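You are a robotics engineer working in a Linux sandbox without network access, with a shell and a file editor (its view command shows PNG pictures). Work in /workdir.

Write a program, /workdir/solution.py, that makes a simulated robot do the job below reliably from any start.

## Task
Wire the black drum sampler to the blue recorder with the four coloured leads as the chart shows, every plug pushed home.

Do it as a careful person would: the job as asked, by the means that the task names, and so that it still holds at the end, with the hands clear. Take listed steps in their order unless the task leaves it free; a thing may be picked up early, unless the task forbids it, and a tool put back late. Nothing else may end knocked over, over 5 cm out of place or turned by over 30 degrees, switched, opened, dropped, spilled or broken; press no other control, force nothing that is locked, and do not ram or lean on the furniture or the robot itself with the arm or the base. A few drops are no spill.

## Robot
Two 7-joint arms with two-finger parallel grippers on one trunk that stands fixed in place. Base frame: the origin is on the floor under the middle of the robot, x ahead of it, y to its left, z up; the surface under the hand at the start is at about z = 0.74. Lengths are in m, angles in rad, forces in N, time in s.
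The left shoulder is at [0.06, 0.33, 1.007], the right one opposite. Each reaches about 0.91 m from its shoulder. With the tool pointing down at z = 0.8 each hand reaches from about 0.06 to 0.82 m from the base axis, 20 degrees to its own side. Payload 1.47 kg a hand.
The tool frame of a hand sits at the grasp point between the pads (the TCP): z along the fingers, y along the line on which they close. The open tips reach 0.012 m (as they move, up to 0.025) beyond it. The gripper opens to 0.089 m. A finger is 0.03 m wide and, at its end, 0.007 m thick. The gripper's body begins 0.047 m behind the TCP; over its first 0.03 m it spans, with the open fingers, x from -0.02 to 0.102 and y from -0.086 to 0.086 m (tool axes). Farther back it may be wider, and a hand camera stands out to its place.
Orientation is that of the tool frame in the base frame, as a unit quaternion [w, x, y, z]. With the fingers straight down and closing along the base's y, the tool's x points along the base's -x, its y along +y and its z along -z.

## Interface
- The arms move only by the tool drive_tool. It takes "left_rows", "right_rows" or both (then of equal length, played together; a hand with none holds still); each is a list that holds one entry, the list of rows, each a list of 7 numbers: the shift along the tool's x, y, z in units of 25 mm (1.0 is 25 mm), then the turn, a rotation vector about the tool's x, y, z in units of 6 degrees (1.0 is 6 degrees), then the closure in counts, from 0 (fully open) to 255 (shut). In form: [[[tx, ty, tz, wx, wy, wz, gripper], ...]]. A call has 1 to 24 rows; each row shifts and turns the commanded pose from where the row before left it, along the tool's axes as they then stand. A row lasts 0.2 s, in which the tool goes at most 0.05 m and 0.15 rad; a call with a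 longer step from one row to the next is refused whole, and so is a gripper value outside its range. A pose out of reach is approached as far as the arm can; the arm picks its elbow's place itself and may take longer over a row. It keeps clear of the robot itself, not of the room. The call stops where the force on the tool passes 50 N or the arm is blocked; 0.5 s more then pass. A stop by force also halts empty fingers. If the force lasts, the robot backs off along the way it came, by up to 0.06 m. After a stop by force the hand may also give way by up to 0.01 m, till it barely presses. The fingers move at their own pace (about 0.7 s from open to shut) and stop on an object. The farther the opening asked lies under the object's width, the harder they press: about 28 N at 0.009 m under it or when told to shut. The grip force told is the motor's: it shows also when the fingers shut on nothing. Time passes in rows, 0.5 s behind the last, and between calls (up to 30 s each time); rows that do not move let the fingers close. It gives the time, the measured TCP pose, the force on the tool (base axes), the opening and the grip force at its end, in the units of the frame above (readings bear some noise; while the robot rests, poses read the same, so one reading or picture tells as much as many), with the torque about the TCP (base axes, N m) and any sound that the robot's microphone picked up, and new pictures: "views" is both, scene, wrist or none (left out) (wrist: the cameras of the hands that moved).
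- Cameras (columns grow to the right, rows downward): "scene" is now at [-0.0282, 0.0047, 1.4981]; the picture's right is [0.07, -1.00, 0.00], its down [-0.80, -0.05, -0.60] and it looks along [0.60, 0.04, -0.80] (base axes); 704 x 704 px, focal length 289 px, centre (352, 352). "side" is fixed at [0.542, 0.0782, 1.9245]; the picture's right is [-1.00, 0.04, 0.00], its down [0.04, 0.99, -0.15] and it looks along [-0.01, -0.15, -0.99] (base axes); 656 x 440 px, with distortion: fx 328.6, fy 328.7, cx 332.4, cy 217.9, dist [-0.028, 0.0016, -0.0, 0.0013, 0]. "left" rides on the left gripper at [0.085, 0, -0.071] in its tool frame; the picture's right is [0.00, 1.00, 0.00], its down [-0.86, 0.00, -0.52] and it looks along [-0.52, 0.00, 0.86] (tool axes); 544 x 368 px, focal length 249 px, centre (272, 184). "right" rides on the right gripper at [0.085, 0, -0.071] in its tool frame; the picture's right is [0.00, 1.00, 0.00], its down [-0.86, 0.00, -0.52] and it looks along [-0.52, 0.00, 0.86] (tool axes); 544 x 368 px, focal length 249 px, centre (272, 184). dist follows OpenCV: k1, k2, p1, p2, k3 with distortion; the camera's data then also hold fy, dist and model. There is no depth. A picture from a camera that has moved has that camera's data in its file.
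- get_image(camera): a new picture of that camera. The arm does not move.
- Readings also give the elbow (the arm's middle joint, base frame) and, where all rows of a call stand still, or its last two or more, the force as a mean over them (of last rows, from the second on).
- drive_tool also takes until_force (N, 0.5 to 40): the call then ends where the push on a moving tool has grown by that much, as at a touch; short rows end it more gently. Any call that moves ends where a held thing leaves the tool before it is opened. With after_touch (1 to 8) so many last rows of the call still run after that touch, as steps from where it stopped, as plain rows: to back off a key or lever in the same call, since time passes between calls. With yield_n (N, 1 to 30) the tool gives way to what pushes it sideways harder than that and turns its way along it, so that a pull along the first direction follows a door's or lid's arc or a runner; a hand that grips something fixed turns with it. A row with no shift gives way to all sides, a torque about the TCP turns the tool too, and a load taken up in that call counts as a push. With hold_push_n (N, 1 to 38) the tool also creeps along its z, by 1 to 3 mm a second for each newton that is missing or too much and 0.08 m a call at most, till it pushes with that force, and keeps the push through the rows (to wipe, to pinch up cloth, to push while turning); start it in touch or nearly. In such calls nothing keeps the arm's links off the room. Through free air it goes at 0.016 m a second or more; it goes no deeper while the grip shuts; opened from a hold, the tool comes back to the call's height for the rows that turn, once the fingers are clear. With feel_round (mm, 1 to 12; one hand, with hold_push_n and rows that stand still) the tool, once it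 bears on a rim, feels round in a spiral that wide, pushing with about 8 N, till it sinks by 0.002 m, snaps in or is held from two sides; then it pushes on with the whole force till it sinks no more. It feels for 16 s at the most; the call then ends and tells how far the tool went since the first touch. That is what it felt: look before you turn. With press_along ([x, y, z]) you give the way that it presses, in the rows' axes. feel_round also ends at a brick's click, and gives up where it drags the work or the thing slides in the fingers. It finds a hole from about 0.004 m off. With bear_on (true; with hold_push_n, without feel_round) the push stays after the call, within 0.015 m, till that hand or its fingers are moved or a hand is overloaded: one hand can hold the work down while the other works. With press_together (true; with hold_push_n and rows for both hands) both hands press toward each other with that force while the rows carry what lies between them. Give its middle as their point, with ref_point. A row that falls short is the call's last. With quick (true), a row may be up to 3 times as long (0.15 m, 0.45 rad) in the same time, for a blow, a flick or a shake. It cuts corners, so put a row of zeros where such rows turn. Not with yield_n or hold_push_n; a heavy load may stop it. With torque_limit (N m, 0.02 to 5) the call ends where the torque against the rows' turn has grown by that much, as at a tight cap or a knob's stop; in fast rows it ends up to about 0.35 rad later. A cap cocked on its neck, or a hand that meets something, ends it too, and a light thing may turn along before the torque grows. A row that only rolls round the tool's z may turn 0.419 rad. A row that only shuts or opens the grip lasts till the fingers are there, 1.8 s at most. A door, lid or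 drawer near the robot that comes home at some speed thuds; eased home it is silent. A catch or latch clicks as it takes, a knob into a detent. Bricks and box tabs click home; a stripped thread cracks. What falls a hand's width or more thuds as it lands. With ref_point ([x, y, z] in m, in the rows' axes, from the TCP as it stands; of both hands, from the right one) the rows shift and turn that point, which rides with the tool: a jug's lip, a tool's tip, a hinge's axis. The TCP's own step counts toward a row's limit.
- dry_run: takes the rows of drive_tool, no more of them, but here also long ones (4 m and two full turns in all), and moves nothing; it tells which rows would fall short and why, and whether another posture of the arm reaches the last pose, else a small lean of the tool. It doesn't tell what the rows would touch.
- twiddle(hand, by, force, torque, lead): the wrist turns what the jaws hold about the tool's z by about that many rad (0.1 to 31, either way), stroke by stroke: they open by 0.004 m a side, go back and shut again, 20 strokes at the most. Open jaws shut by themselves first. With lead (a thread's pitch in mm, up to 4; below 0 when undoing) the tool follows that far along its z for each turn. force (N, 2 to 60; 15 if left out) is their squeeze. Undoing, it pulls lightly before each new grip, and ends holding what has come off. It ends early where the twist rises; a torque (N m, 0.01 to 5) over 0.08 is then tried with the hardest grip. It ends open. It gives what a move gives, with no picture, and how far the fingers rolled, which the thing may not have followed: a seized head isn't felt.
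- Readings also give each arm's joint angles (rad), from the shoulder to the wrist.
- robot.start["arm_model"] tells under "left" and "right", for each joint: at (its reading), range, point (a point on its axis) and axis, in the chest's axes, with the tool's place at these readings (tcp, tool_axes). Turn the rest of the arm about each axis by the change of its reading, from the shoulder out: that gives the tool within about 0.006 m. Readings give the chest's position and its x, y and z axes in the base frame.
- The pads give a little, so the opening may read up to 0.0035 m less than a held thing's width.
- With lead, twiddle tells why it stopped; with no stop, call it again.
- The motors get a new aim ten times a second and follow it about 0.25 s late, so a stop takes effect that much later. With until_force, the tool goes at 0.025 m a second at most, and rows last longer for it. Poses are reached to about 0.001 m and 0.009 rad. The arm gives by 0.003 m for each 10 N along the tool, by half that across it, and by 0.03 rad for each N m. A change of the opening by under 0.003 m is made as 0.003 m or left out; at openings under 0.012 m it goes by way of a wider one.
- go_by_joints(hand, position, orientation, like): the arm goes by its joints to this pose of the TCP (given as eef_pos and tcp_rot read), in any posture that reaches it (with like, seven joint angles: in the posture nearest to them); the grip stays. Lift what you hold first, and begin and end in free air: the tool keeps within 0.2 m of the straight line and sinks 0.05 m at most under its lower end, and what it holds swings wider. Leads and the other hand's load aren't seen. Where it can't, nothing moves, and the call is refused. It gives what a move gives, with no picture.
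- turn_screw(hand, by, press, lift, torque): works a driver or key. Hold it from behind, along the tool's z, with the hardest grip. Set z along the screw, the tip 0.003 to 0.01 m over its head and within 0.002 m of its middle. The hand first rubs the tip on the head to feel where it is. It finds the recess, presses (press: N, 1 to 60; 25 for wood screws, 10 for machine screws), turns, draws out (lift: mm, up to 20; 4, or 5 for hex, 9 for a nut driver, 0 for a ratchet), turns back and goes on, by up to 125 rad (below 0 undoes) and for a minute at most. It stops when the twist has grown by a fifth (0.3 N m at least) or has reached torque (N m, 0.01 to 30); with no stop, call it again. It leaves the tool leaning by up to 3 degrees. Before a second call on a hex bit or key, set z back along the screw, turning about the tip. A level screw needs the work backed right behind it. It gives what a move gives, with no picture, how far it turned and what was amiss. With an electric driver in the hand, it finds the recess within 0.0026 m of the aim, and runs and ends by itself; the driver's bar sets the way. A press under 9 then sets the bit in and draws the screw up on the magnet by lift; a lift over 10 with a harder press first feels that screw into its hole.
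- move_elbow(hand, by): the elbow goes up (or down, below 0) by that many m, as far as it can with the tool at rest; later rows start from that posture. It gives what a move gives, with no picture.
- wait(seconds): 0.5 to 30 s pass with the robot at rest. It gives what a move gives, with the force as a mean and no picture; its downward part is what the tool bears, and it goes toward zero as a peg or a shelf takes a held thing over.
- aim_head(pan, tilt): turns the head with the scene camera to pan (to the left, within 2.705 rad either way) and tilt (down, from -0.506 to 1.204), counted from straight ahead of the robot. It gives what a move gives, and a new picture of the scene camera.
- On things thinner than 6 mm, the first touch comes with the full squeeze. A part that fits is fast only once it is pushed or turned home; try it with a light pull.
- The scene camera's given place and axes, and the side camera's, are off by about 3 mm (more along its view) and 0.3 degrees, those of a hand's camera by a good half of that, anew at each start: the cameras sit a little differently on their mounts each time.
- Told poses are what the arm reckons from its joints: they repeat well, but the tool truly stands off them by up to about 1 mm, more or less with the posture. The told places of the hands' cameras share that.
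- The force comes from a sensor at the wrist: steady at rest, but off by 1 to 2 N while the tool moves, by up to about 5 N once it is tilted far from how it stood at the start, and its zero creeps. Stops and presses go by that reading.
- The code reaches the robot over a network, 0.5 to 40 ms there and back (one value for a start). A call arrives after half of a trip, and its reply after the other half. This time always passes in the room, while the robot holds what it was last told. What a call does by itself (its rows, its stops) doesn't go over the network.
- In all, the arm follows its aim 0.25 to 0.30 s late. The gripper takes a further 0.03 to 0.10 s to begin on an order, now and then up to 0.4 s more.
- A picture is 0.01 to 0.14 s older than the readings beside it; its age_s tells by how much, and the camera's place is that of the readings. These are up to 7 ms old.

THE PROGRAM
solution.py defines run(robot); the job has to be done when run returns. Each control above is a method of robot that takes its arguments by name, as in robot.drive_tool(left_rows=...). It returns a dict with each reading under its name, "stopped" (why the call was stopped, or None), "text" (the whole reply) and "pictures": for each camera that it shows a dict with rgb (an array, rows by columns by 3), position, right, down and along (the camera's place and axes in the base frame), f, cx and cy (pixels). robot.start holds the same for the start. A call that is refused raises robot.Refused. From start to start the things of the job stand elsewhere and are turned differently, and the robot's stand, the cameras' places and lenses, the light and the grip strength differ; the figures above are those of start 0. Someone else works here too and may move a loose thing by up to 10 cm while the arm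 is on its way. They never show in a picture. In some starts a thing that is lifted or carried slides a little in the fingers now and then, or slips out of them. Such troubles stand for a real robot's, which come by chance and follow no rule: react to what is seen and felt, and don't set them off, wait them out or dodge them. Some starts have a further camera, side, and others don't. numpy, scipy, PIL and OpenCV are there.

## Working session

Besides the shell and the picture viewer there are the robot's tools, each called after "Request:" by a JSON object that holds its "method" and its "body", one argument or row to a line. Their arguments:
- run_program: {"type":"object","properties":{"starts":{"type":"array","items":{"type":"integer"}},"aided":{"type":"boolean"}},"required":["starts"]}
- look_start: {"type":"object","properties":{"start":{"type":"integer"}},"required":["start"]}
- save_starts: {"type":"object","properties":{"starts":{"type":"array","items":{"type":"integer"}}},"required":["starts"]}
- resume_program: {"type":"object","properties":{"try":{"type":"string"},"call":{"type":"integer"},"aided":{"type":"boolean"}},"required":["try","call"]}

Start 0 reads:
time_s: 0.0
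left_eef_pos: [0.4378, 0.1503, 1.0322]
left_tcp_rot: [0.0, -0.001, 1.0, 0.0]
left_ft_force: [0.0, 0.0, 0.0]
left_wrist_torque: [0.0, 0.0, 0.0]
left_finger_gap: 0.0889
left_gripper_force: 0.1
left_joint angles: [0.7, -0.209, -0.232, 2.07, -0.049, 1.276, -2.655]
left_elbow: [0.059, 0.3459, 1.304]
right_eef_pos: [0.4359, -0.1546, 1.0306]
right_tcp_rot: [-0.001, -0.002, 1.0, -0.001]
right_ft_force: [0.0, 0.0, 0.0]
right_wrist_torque: [0.0, 0.0, 0.0]
right_finger_gap: 0.0889
right_gripper_force: 0.1
right_joint angles: [1.452, -0.36, -0.876, 2.075, -0.284, 1.314, -2.463]
right_elbow: [0.092, -0.4059, 1.293]
chest position: [-0.0001, 0.0002, 1.007]
chest axes: [[1.0, 0.0004, 0.0], [-0.0004, 1.0, 0.0], [0.0, 0.0, 1.0]]
head pan, tilt: [0.065, 0.927]
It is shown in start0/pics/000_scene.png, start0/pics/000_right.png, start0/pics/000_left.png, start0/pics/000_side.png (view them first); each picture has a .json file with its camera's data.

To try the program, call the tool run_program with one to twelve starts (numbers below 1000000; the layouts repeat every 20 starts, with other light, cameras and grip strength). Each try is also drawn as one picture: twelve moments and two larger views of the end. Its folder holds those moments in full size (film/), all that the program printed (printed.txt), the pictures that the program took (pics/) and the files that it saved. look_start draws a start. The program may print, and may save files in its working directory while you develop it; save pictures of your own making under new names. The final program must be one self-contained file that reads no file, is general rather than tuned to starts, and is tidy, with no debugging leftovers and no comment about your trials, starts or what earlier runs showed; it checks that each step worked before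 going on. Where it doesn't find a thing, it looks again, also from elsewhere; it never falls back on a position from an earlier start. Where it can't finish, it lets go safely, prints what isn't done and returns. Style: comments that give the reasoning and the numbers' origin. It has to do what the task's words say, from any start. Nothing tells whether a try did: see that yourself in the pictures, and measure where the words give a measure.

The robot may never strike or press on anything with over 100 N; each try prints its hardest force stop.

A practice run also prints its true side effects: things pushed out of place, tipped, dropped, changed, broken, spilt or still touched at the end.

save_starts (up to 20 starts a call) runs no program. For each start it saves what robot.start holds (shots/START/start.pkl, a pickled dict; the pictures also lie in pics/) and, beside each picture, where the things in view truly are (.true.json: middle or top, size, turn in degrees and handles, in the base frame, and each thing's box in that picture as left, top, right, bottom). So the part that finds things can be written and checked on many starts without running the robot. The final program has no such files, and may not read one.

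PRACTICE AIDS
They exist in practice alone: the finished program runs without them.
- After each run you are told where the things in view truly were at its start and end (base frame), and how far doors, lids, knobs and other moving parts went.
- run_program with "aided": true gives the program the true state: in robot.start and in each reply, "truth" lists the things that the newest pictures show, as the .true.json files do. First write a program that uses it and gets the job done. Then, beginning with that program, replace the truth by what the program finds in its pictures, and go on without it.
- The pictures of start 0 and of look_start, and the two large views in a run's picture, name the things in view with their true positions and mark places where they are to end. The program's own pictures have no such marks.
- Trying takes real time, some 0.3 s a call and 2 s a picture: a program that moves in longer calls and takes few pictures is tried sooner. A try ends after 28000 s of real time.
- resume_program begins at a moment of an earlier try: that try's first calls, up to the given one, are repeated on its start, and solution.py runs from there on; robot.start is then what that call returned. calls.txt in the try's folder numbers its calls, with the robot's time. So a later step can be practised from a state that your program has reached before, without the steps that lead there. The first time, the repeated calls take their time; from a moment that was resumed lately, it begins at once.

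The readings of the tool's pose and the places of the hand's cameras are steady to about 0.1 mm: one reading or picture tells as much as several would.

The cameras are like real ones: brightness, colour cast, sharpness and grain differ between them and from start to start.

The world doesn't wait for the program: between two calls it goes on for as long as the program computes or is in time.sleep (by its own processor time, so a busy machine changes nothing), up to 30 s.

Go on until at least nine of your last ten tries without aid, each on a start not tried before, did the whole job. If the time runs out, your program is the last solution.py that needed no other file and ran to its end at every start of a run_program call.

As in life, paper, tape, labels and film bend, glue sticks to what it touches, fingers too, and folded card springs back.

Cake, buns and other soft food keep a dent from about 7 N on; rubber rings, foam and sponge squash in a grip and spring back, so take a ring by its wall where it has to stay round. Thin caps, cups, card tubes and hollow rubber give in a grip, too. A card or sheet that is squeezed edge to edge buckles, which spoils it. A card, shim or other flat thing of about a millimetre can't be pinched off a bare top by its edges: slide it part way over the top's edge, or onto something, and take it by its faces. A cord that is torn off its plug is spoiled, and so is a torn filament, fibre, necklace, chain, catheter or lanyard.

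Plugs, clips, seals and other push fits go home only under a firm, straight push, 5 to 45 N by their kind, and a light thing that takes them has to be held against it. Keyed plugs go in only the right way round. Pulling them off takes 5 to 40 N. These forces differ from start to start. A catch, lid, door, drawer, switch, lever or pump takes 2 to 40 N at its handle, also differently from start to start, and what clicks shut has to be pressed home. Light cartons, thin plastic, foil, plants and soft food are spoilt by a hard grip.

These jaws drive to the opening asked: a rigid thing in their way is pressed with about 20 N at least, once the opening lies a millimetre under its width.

```bash
cd /workdir && ls -laR . | head -50 && cat start0/pics/*.json; nproc; free -g; python3 -c "import cv2, scipy, numpy, sys; print(cv2.__version__, scipy.__version__, numpy.__version__, sys.version)"
```

```text
.:
total 16
drwxr-xr-x  4 agent agent 4096 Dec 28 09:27 .
drwxr-xr-x 22 root  root  4096 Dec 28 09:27 ..
drwxr-xr-x  2 agent agent 4096 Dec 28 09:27 pics
drwxr-xr-x  3 agent agent 4096 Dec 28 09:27 start0

./pics:
total 8
drwxr-xr-x 2 agent agent 4096 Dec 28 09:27 .
drwxr-xr-x 4 agent agent 4096 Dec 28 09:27 ..

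./start0:
total 12
drwxr-xr-x 3 agent agent 4096 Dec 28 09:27 .
drwxr-xr-x 4 agent agent 4096 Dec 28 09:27 ..
drwxr-xr-x 2 agent agent 4096 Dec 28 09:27 pics

./start0/pics:
total 1508
drwxr-xr-x 2 agent agent   4096 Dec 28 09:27 .
drwxr-xr-x 3 agent agent   4096 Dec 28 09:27 ..
-rw-r--r-- 1 agent agent    196 Jan  1  1970 000_left.json
-rw-r--r-- 1 agent agent 282859 Jan  1  1970 000_left.png
-rw-r--r-- 1 agent agent    197 Jan  1  1970 000_right.json
-rw-r--r-- 1 agent agent 260963 Jan  1  1970 000_right.png
-rw-r--r-- 1 agent agent    199 Jan  1  1970 000_scene.json
-rw-r--r-- 1 agent agent 569410 Jan  1  1970 000_scene.png
-rw-r--r-- 1 agent agent    270 Jan  1  1970 000_side.json
-rw-r--r-- 1 agent agent 395047 Jan  1  1970 000_side.png
{"position": [0.3529, 0.151, 1.1029], "right": [-0.0001, 1.0, -0.0008], "down": [0.8557, 0.0004, 0.5174], "along": [0.5174, -0.0006, -0.8557], "f": 249.4, "cx": 272.0, "cy": 184.0, "age_s": 0.025}{"position": [0.3507, -0.1559, 1.1006], "right": [-0.0017, 1.0, -0.0008], "down": [0.8561, 0.0018, 0.5167], "along": [0.5167, 0.0002, -0.8562], "f": 249.4, "cx": 272.0, "cy": 184.0, "age_s": 0.039}{"position": [-0.0282, 0.0047, 1.4981], "right": [0.0652, -0.9979, 0.0], "down": [-0.7982, -0.0522, -0.6001], "along": [0.5988, 0.0391, -0.7999], "f": 288.6, "cx": 352.0, "cy": 352.0, "age_s": 0.037}{"position": [0.542, 0.0782, 1.9245], "right": [-0.9993, 0.038, 0.0], "down": [0.0376, 0.9873, -0.1542], "along": [-0.0059, -0.1541, -0.988], "f": 328.6, "cx": 332.4, "cy": 217.9, "fy": 328.7, "dist": [-0.028, 0.0016, -0.0, 0.0013, 0], "model": "radial", "age_s": 0.038}2
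               total        used        free      shared  buff/cache   available
Mem:               3           0           3           0           0           3
Swap:              0           0           0
4.12.0 1.16.1 2.3.5 3.13.15 (main, Aug  5 2026, 12:25:43) [GCC 15.3.0]
```

View /workdir/start0/pics/000_scene.png

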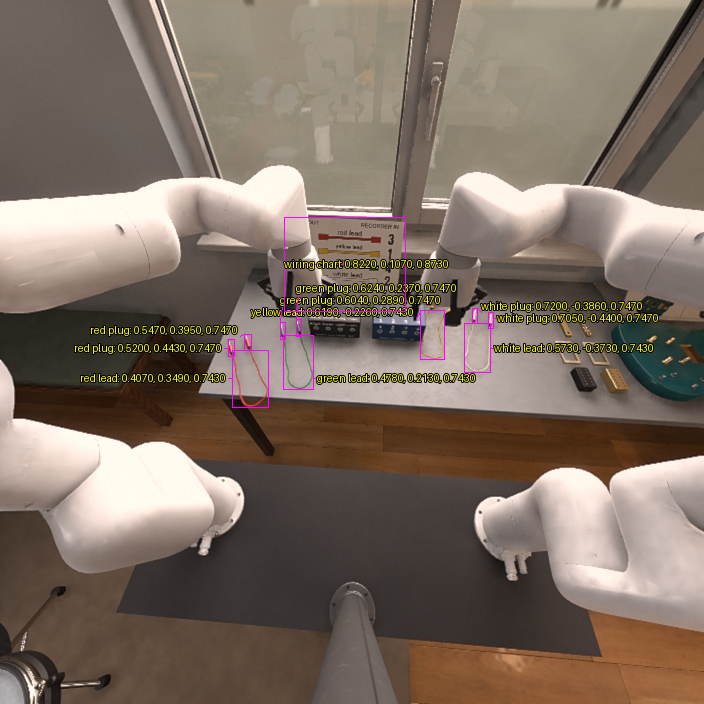

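View /workdir/start0/pics/000_right.png

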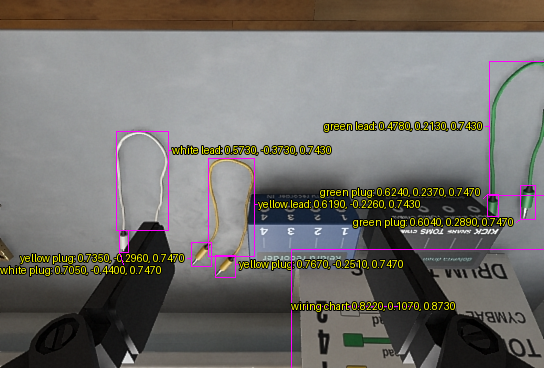

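View /workdir/start0/pics/000_left.png

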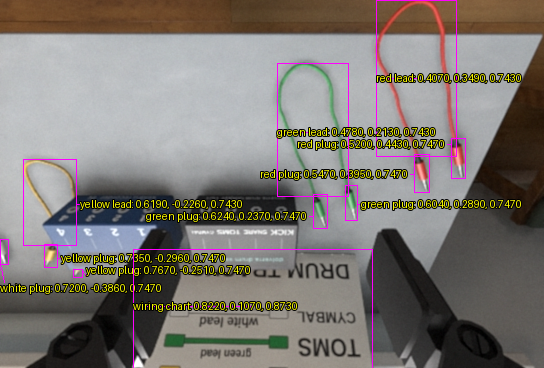

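View /workdir/start0/pics/000_side.png

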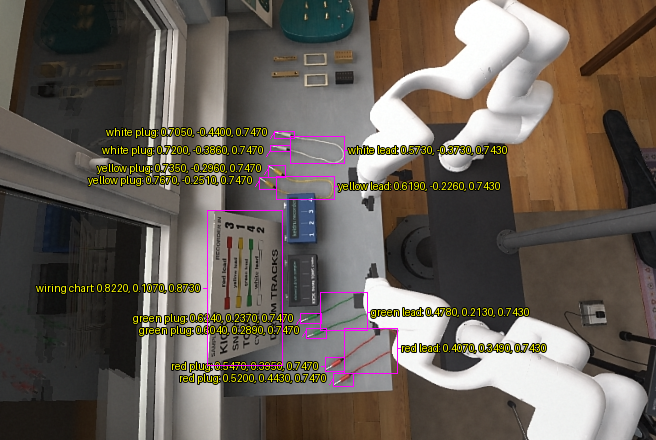

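Request:
{"method": "save_starts", "body": {
  "starts": [0,1,2,3,4,5,6,7,8,9,10,11,12,13,14,15,16,17,18,19]
}}

```text
shots/0: start.pkl, pics/000_scene.true.json, pics/000_right.true.json, pics/000_left.true.json, pics/000_side.true.json
shots/1: start.pkl, pics/000_scene.true.json, pics/000_right.true.json, pics/000_left.true.json, pics/000_side.true.json
shots/2: start.pkl, pics/000_scene.true.json, pics/000_right.true.json, pics/000_left.true.json, pics/000_side.true.json
shots/3: start.pkl, pics/000_scene.true.json, pics/000_right.true.json, pics/000_left.true.json, pics/000_side.true.json
shots/4: start.pkl, pics/000_scene.true.json, pics/000_right.true.json, pics/000_left.true.json, pics/000_side.true.json
shots/5: start.pkl, pics/000_scene.true.json, pics/000_right.true.json, pics/000_left.true.json, pics/000_side.true.json
shots/6: start.pkl, pics/000_scene.true.json, pics/000_right.true.json, pics/000_left.true.json, pics/000_side.true.json
shots/7: start.pkl, pics/000_scene.true.json, pics/000_right.true.json, pics/000_left.true.json, pics/000_side.true.json
shots/8: start.pkl, pics/000_scene.true.json, pics/000_right.true.json, pics/000_left.true.json, pics/000_side.true.json
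shots/9: start.pkl, pics/000_scene.true.json, pics/000_right.true.json, pics/000_left.true.json, pics/000_side.true.json
shots/10: start.pkl, pics/000_scene.true.json, pics/000_right.true.json, pics/000_left.true.json, pics/000_side.true.json
shots/11: start.pkl, pics/000_scene.true.json, pics/000_right.true.json, pics/000_left.true.json, pics/000_side.true.json
shots/12: start.pkl, pics/000_scene.true.json, pics/000_right.true.json, pics/000_left.true.json, pics/000_side.true.json
shots/13: start.pkl, pics/000_scene.true.json, pics/000_right.true.json, pics/000_left.true.json, pics/000_side.true.json
shots/14: start.pkl, pics/000_scene.true.json, pics/000_right.true.json, pics/000_left.true.json, pics/000_side.true.json
shots/15: start.pkl, pics/000_scene.true.json, pics/000_right.true.json, pics/000_left.true.json, pics/000_side.true.json
shots/16: start.pkl, pics/000_scene.true.json, pics/000_right.true.json, pics/000_left.true.json, pics/000_side.true.json
shots/17: start.pkl, pics/000_scene.true.json, pics/000_right.true.json, pics/000_left.true.json, pics/000_side.true.json
shots/18: start.pkl, pics/000_scene.true.json, pics/000_right.true.json, pics/000_left.true.json, pics/000_side.true.json
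shots/19: start.pkl, pics/000_scene.true.json, pics/000_right.true.json, pics/000_left.true.json, pics/000_side.true.json
```

```bash
cd /workdir && ls shots/0 shots/0/pics; for c in scene left right side; do echo == $c; cat shots/0/pics/000_$c.true.json; echo; done; python3 -c "
import pickle
d=pickle.load(open('shots/0/start.pkl','rb'))
for k,v in d.items():
    if k=='pictures':
        for c,p in v.items(): print(c,{a:(b if a!='rgb' else b.shape) for a,b in p.items()})
    else: print(repr(k),':',v)
"
```

```text
shots/0:
pics
start.pkl

shots/0/pics:
000_left.json
000_left.png
000_left.true.json
000_right.json
000_right.png
000_right.true.json
000_scene.json
000_scene.png
000_scene.true.json
000_side.json
000_side.png
000_side.true.json
== scene
{"time_s": 0.0, "things": [{"name": "red lead", "centre": [0.407, 0.349, 0.743], "corners": [[0.319, 0.33, 0.741], [0.355, 0.285, 0.742], [0.515, 0.377, 0.747], [0.488, 0.426, 0.747]], "top_z": 0.747, "box": [232, 350, 268, 407]}, {"name": "red plug", "centre": [0.52, 0.443, 0.747], "size": [0.014, 0.014, 0.076], "yaw": -61.0, "tilt": 90, "foot_top_z": [0.74, 0.754], "box": [228, 339, 234, 356]}, {"name": "red plug", "centre": [0.547, 0.395, 0.747], "size": [0.014, 0.014, 0.076], "yaw": -61.0, "tilt": 90, "foot_top_z": [0.74, 0.754], "box": [244, 334, 251, 350]}, {"name": "yellow lead", "centre": [0.619, -0.226, 0.743], "corners": [[0.532, -0.245, 0.742], [0.705, -0.275, 0.747], [0.738, -0.23, 0.747], [0.543, -0.189, 0.742]], "top_z": 0.747, "box": [420, 310, 444, 359]}, {"name": "yellow plug", "centre": [0.767, -0.251, 0.747], "size": [0.014, 0.014, 0.076], "yaw": -125.0, "tilt": 90, "foot_top_z": [0.74, 0.754]}, {"name": "yellow plug", "centre": [0.735, -0.296, 0.747], "size": [0.014, 0.014, 0.076], "yaw": -125.0, "tilt":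 90, "foot_top_z": [0.74, 0.754]}, {"name": "green lead", "centre": [0.478, 0.213, 0.743], "corners": [[0.39, 0.207, 0.742], [0.409, 0.163, 0.742], [0.59, 0.224, 0.747], [0.571, 0.277, 0.747]], "top_z": 0.747, "box": [283, 335, 313, 389]}, {"name": "green plug", "centre": [0.604, 0.289, 0.747], "size": [0.014, 0.014, 0.076], "yaw": -70.0, "tilt": 90, "foot_top_z": [0.74, 0.754], "box": [280, 322, 285, 339]}, {"name": "green plug", "centre": [0.624, 0.237, 0.747], "size": [0.014, 0.014, 0.076], "yaw": -70.0, "tilt": 90, "foot_top_z": [0.74, 0.754], "box": [296, 319, 301, 336]}, {"name": "white lead", "centre": [0.573, -0.373, 0.743], "corners": [[0.488, -0.373, 0.742], [0.67, -0.43, 0.747], [0.685, -0.376, 0.747], [0.498, -0.326, 0.742]], "top_z": 0.747, "box": [464, 323, 490, 372]}, {"name": "white plug", "centre": [0.72, -0.386, 0.747], "size": [0.014, 0.014, 0.076], "yaw": -106.0, "tilt": 90, "foot_top_z": [0.74, 0.754], "box": [472, 308, 477, 323]}, {"name": "white plug", "centre": [0.705, -0.44, 0.747], "size": [0.014, 0.014, 0.076], "yaw": -106.0, "tilt": 90, "foot_top_z": [0.74, 0.754], "box": [488, 312, 493, 328]}, {"name": "wiring chart", "centre": [0.822, 0.107, 0.873], "size": [0.42, 0.193, 0.265], "yaw": -92.0, "tilt": 0, "foot_top_z": [0.74, 1.005], "box": [284, 217, 405, 311]}]}
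== left
{"time_s": 0.0, "things": [{"name": "red lead", "centre": [0.407, 0.349, 0.743], "corners": [[0.319, 0.33, 0.741], [0.355, 0.285, 0.742], [0.515, 0.377, 0.747], [0.488, 0.426, 0.747]], "top_z": 0.747, "box": [376, 0, 456, 156]}, {"name": "red plug", "centre": [0.52, 0.443, 0.747], "size": [0.014, 0.014, 0.076], "yaw": -61.0, "tilt": 90, "foot_top_z": [0.74, 0.754], "box": [451, 138, 465, 178]}, {"name": "red plug", "centre": [0.547, 0.395, 0.747], "size": [0.014, 0.014, 0.076], "yaw": -61.0, "tilt": 90, "foot_top_z": [0.74, 0.754], "box": [414, 154, 429, 192]}, {"name": "yellow lead", "centre": [0.619, -0.226, 0.743], "corners": [[0.532, -0.245, 0.742], [0.705, -0.275, 0.747], [0.738, -0.23, 0.747], [0.543, -0.189, 0.742]], "top_z": 0.747, "box": [23, 159, 76, 245]}, {"name": "yellow plug", "centre": [0.767, -0.251, 0.747], "size": [0.014, 0.014, 0.076], "yaw": -125.0, "tilt": 90, "foot_top_z": [0.74, 0.754], "box": [73, 269, 82, 277]}, {"name": "yellow plug", "centre": [0.735, -0.296, 0.747], "size": [0.014, 0.014, 0.076], "yaw": -125.0, "tilt": 90, "foot_top_z": [0.74, 0.754], "box": [44, 244, 57, 267]}, {"name": "green lead", "centre": [0.478, 0.213, 0.743], "corners": [[0.39, 0.207, 0.742], [0.409, 0.163, 0.742], [0.59, 0.224, 0.747], [0.571, 0.277, 0.747]], "top_z": 0.747, "box": [277, 63, 348, 196]}, {"name": "green plug", "centre": [0.604, 0.289, 0.747], "size": [0.014, 0.014, 0.076], "yaw": -70.0, "tilt": 90, "foot_top_z": [0.74, 0.754], "box": [345, 185, 357, 220]}, {"name": "green plug", "centre": [0.624, 0.237, 0.747], "size": [0.014, 0.014, 0.076], "yaw": -70.0, "tilt": 90, "foot_top_z": [0.74, 0.754], "box": [313, 194, 327, 228]}, {"name": "white lead", "centre": [0.573, -0.373, 0.743], "corners": [[0.488, -0.373, 0.742], [0.67, -0.43, 0.747], [0.685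, -0.376, 0.747], [0.498, -0.326, 0.742]], "top_z": 0.747}, {"name": "white plug", "centre": [0.72, -0.386, 0.747], "size": [0.014, 0.014, 0.076], "yaw": -106.0, "tilt": 90, "foot_top_z": [0.74, 0.754], "box": [0, 239, 8, 264]}, {"name": "white plug", "centre": [0.705, -0.44, 0.747], "size": [0.014, 0.014, 0.076], "yaw": -106.0, "tilt": 90, "foot_top_z": [0.74, 0.754]}, {"name": "wiring chart", "centre": [0.822, 0.107, 0.873], "size": [0.42, 0.193, 0.265], "yaw": -92.0, "tilt": 0, "foot_top_z": [0.74, 1.005], "box": [133, 249, 372, 368]}]}
== right
{"time_s": 0.0, "things": [{"name": "red lead", "centre": [0.407, 0.349, 0.743], "corners": [[0.319, 0.33, 0.741], [0.355, 0.285, 0.742], [0.515, 0.377, 0.747], [0.488, 0.426, 0.747]], "top_z": 0.747}, {"name": "red plug", "centre": [0.52, 0.443, 0.747], "size": [0.014, 0.014, 0.076], "yaw": -61.0, "tilt": 90, "foot_top_z": [0.74, 0.754]}, {"name": "red plug", "centre": [0.547, 0.395, 0.747], "size": [0.014, 0.014, 0.076], "yaw": -61.0, "tilt": 90, "foot_top_z": [0.74, 0.754]}, {"name": "yellow lead", "centre": [0.619, -0.226, 0.743], "corners": [[0.532, -0.245, 0.742], [0.705, -0.275, 0.747], [0.738, -0.23, 0.747], [0.543, -0.189, 0.742]], "top_z": 0.747, "box": [208, 158, 254, 256]}, {"name": "yellow plug", "centre": [0.767, -0.251, 0.747], "size": [0.014, 0.014, 0.076], "yaw": -125.0, "tilt": 90, "foot_top_z": [0.74, 0.754], "box": [215, 255, 235, 277]}, {"name": "yellow plug", "centre": [0.735, -0.296, 0.747], "size": [0.014, 0.014, 0.076], "yaw": -125.0, "tilt": 90, "foot_top_z": [0.74, 0.754], "box": [191, 242, 211, 266]}, {"name": "green lead", "centre": [0.478, 0.213, 0.743], "corners": [[0.39, 0.207, 0.742], [0.409, 0.163, 0.742], [0.59, 0.224, 0.747], [0.571, 0.277, 0.747]], "top_z": 0.747, "box": [489, 61, 544, 195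]}, {"name": "green plug", "centre": [0.604, 0.289, 0.747], "size": [0.014, 0.014, 0.076], "yaw": -70.0, "tilt": 90, "foot_top_z": [0.74, 0.754], "box": [520, 185, 535, 219]}, {"name": "green plug", "centre": [0.624, 0.237, 0.747], "size": [0.014, 0.014, 0.076], "yaw": -70.0, "tilt": 90, "foot_top_z": [0.74, 0.754], "box": [487, 194, 498, 216]}, {"name": "white lead", "centre": [0.573, -0.373, 0.743], "corners": [[0.488, -0.373, 0.742], [0.67, -0.43, 0.747], [0.685, -0.376, 0.747], [0.498, -0.326, 0.742]], "top_z": 0.747, "box": [116, 131, 168, 230]}, {"name": "white plug", "centre": [0.72, -0.386, 0.747], "size": [0.014, 0.014, 0.076], "yaw": -106.0, "tilt": 90, "foot_top_z": [0.74, 0.754]}, {"name": "white plug", "centre": [0.705, -0.44, 0.747], "size": [0.014, 0.014, 0.076], "yaw": -106.0, "tilt": 90, "foot_top_z": [0.74, 0.754], "box": [119, 230, 128, 252]}, {"name": "wiring chart", "centre": [0.822, 0.107, 0.873], "size": [0.42, 0.193, 0.265], "yaw": -92.0, "tilt": 0, "foot_top_z": [0.74, 1.005], "box": [291, 249, 544, 368]}]}
== side
{"time_s": 0.0, "things": [{"name": "red lead", "centre": [0.407, 0.349, 0.743], "corners": [[0.319, 0.33, 0.741], [0.355, 0.285, 0.742], [0.515, 0.377, 0.747], [0.488, 0.426, 0.747]], "top_z": 0.747, "box": [344, 328, 397, 373]}, {"name": "red plug", "centre": [0.52, 0.443, 0.747], "size": [0.014, 0.014, 0.076], "yaw": -61.0, "tilt": 90, "foot_top_z": [0.74, 0.754], "box": [333, 373, 353, 386]}, {"name": "red plug", "centre": [0.547, 0.395, 0.747], "size": [0.014, 0.014, 0.076], "yaw": -61.0, "tilt": 90, "foot_top_z": [0.74, 0.754], "box": [325, 357, 344, 371]}, {"name": "yellow lead", "centre": [0.619, -0.226, 0.743], "corners": [[0.532, -0.245, 0.742], [0.705, -0.275, 0.747], [0.738, -0.23, 0.747], [0.543, -0.189, 0.742]], "top_z":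 0.747, "box": [276, 176, 334, 199]}, {"name": "yellow plug", "centre": [0.767, -0.251, 0.747], "size": [0.014, 0.014, 0.076], "yaw": -125.0, "tilt": 90, "foot_top_z": [0.74, 0.754], "box": [259, 177, 276, 189]}, {"name": "yellow plug", "centre": [0.735, -0.296, 0.747], "size": [0.014, 0.014, 0.076], "yaw": -125.0, "tilt": 90, "foot_top_z": [0.74, 0.754], "box": [268, 165, 285, 177]}, {"name": "green lead", "centre": [0.478, 0.213, 0.743], "corners": [[0.39, 0.207, 0.742], [0.409, 0.163, 0.742], [0.59, 0.224, 0.747], [0.571, 0.277, 0.747]], "top_z": 0.747, "box": [320, 292, 367, 330]}, {"name": "green plug", "centre": [0.604, 0.289, 0.747], "size": [0.014, 0.014, 0.076], "yaw": -70.0, "tilt": 90, "foot_top_z": [0.74, 0.754], "box": [306, 328, 326, 338]}, {"name": "green plug", "centre": [0.624, 0.237, 0.747], "size": [0.014, 0.014, 0.076], "yaw": -70.0, "tilt": 90, "foot_top_z": [0.74, 0.754], "box": [300, 313, 321, 323]}, {"name": "white lead", "centre": [0.573, -0.373, 0.743], "corners": [[0.488, -0.373, 0.742], [0.67, -0.43, 0.747], [0.685, -0.376, 0.747], [0.498, -0.326, 0.742]], "top_z": 0.747, "box": [290, 136, 344, 163]}, {"name": "white plug", "centre": [0.72, -0.386, 0.747], "size": [0.014, 0.014, 0.076], "yaw": -106.0, "tilt": 90, "foot_top_z": [0.74, 0.754], "box": [270, 145, 290, 151]}, {"name": "white plug", "centre": [0.705, -0.44, 0.747], "size": [0.014, 0.014, 0.076], "yaw": -106.0, "tilt": 90, "foot_top_z": [0.74, 0.754], "box": [274, 131, 294, 138]}, {"name": "wiring chart", "centre": [0.822, 0.107, 0.873], "size": [0.42, 0.193, 0.265], "yaw": -92.0, "tilt": 0, "foot_top_z": [0.74, 1.005], "box": [207, 210, 282, 365]}]}
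'stopped' : None
'text' : time_s: 0.0
left_eef_pos: [0.4378, 0.1503, 1.0322]
left_tcp_rot: [0.0, -0.001, 1.0, 0.0]
left_ft_force: [0.0, 0.0, 0.0]
left_wrist_torque: [0.0, 0.0, 0.0]
left_finger_gap: 0.0889
left_gripper_force: 0.1
left_joint angles: [0.7, -0.209, -0.232, 2.07, -0.049, 1.276, -2.655]
left_elbow: [0.059, 0.3459, 1.304]
right_eef_pos: [0.4359, -0.1546, 1.0306]
right_tcp_rot: [-0.001, -0.002, 1.0, -0.001]
right_ft_force: [0.0, 0.0, 0.0]
right_wrist_torque: [0.0, 0.0, 0.0]
right_finger_gap: 0.0889
right_gripper_force: 0.1
right_joint angles: [1.452, -0.36, -0.876, 2.075, -0.284, 1.314, -2.463]
right_elbow: [0.092, -0.4059, 1.293]
chest position: [-0.0001, 0.0002, 1.007]
chest axes: [[1.0, 0.0004, 0.0], [-0.0004, 1.0, 0.0], [0.0, 0.0, 1.0]]
head pan, tilt: [0.065, 0.927]
'time_s' : 0.0
'left_eef_pos' : [0.4378, 0.1503, 1.0322]
'left_tcp_rot' : [0.0, -0.001, 1.0, 0.0]
'left_ft_force' : [0.0, 0.0, 0.0]
'left_wrist_torque' : [0.0, 0.0, 0.0]
'left_finger_gap' : 0.0889
'left_gripper_force' : 0.1
'left_joint angles' : [0.7, -0.209, -0.232, 2.07, -0.049, 1.276, -2.655]
'left_elbow' : [0.059, 0.3459, 1.304]
'right_eef_pos' : [0.4359, -0.1546, 1.0306]
'right_tcp_rot' : [-0.001, -0.002, 1.0, -0.001]
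'right_ft_force' : [0.0, 0.0, 0.0]
'right_wrist_torque' : [0.0, 0.0, 0.0]
'right_finger_gap' : 0.0889
'right_gripper_force' : 0.1
'right_joint angles' : [1.452, -0.36, -0.876, 2.075, -0.284, 1.314, -2.463]
'right_elbow' : [0.092, -0.4059, 1.293]
'chest position' : [-0.0001, 0.0002, 1.007]
'chest axes' : [[1.0, 0.0004, 0.0], [-0.0004, 1.0, 0.0], [0.0, 0.0, 1.0]]
'head pan, tilt' : [0.065, 0.927]
scene {'position': array([-0.0282,  0.0047,  1.4981]), 'right': array([ 0.0652, -0.9979,  0.    ]), 'down': array([-0.7982, -0.0522, -0.6001]), 'along': array([ 0.5988,  0.0391, -0.7999]), 'f': 288.6, 'cx': 352.0, 'cy': 352.0, 'age_s': 0.037, 'rgb': (704, 704, 3)}
right {'position': array([ 0.3507, -0.1559,  1.1006]), 'right': array([-1.7e-03,  1.0e+00, -8.0e-04]), 'down': array([0.8561, 0.0018, 0.5167]), 'along': array([ 5.167e-01,  2.000e-04, -8.562e-01]), 'f': 249.4, 'cx': 272.0, 'cy': 184.0, 'age_s': 0.039, 'rgb': (368, 544, 3)}
left {'position': array([0.3529, 0.151 , 1.1029]), 'right': array([-1.e-04,  1.e+00, -8.e-04]), 'down': array([8.557e-01, 4.000e-04, 5.174e-01]), 'along': array([ 5.174e-01, -6.000e-04, -8.557e-01]), 'f': 249.4, 'cx': 272.0, 'cy': 184.0, 'age_s': 0.025, 'rgb': (368, 544, 3)}
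side {'position': array([0.542 , 0.0782, 1.9245]), 'right': array([-0.9993,  0.038 ,  0.    ]), 'down': array([ 0.0376,  0.9873, -0.1542]), 'along': array([-0.0059, -0.1541, -0.988 ]), 'f': 328.6, 'cx': 332.4, 'cy': 217.9, 'fy': 328.7, 'dist': array([-0.028 ,  0.0016, -0.    ,  0.0013,  0.    ]), 'model': 'radial', 'age_s': 0.038, 'rgb': (440, 656, 3)}
'arm_model' : {'left': {'at': [0.69935, -0.20996, -0.23195, 2.06996, -0.04939, 1.27636, -2.65412], 'range': [[-3.05433, 3.05433], [-2.02458, 2.05949], [-3.05433, 3.05433], [-0.05236, 3.15905], [-3.05433, 3.05433], [-1.65806, 3.10669], [-3.05433, 3.05433]], 'point': [[0.06, 0.33, 0.0], [0.06, 0.33, 0.0], [0.0133, 0.3693, 0.2866], [0.0593, 0.3464, 0.2972], [0.3706, 0.186, 0.272], [0.3706, 0.186, 0.272], [0.4378, 0.1504, 0.175]], 'axis': [[0.0, 0.0, -1.0], [0.6437, 0.7653, 0.0], [0.1595, -0.1342, -0.978], [0.4544, 0.8895, -0.0479], [-0.8459, 0.4477, 0.29], [0.4676, 0.8839, -0.0007], [0.0002, 0.0007, 1.0]], 'slides': [False, False, False, False, False, False, False], 'tcp': [0.4378, 0.1503, 0.0252], 'tool_axes': [[-1.0, -0.0009, 0.0002], [-0.0009, 1.0, -0.0007], [-0.0002, -0.0007, -1.0]]}, 'right': {'at': [1.45124, -0.36006, -0.87703, 2.07555, -0.28397, 1.31423, -2.46266], 'range': [[-3.05433, 3.05433], [-2.02458, 2.05949], [-3.05433, 3.05433], [-0.05236, 3.15905], [-3.05433, 3.05433], [-1.65806, 3.10669], [-3.05433, 3.05433]], 'point': [[0.06, -0.33, 0.0], [0.06, -0.33, 0.0], [0.0477, -0.4325, 0.2742], [0.0915, -0.4061, 0.286], [0.3771, -0.2024, 0.2705], [0.3771, -0.2024, 0.2705], [0.436, -0.1547, 0.1734]], 'axis': [[0.0, 0.0, 1.0], [-0.9929, 0.1193, 0.0], [-0.042, -0.3499, 0.9358], [-0.5491, 0.7906, 0.2709], [0.7509, 0.609, -0.2553], [-0.6299, 0.7767, 0.0], [-0.0012, -0.001, -1.0]], 'slides': [False, False, False, False, False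, False, False], 'tcp': [0.4359, -0.1548, 0.0236], 'tool_axes': [[-1.0, -0.0024, 0.0012], [-0.0024, 1.0, -0.001], [-0.0012, -0.001, -1.0]]}}
```

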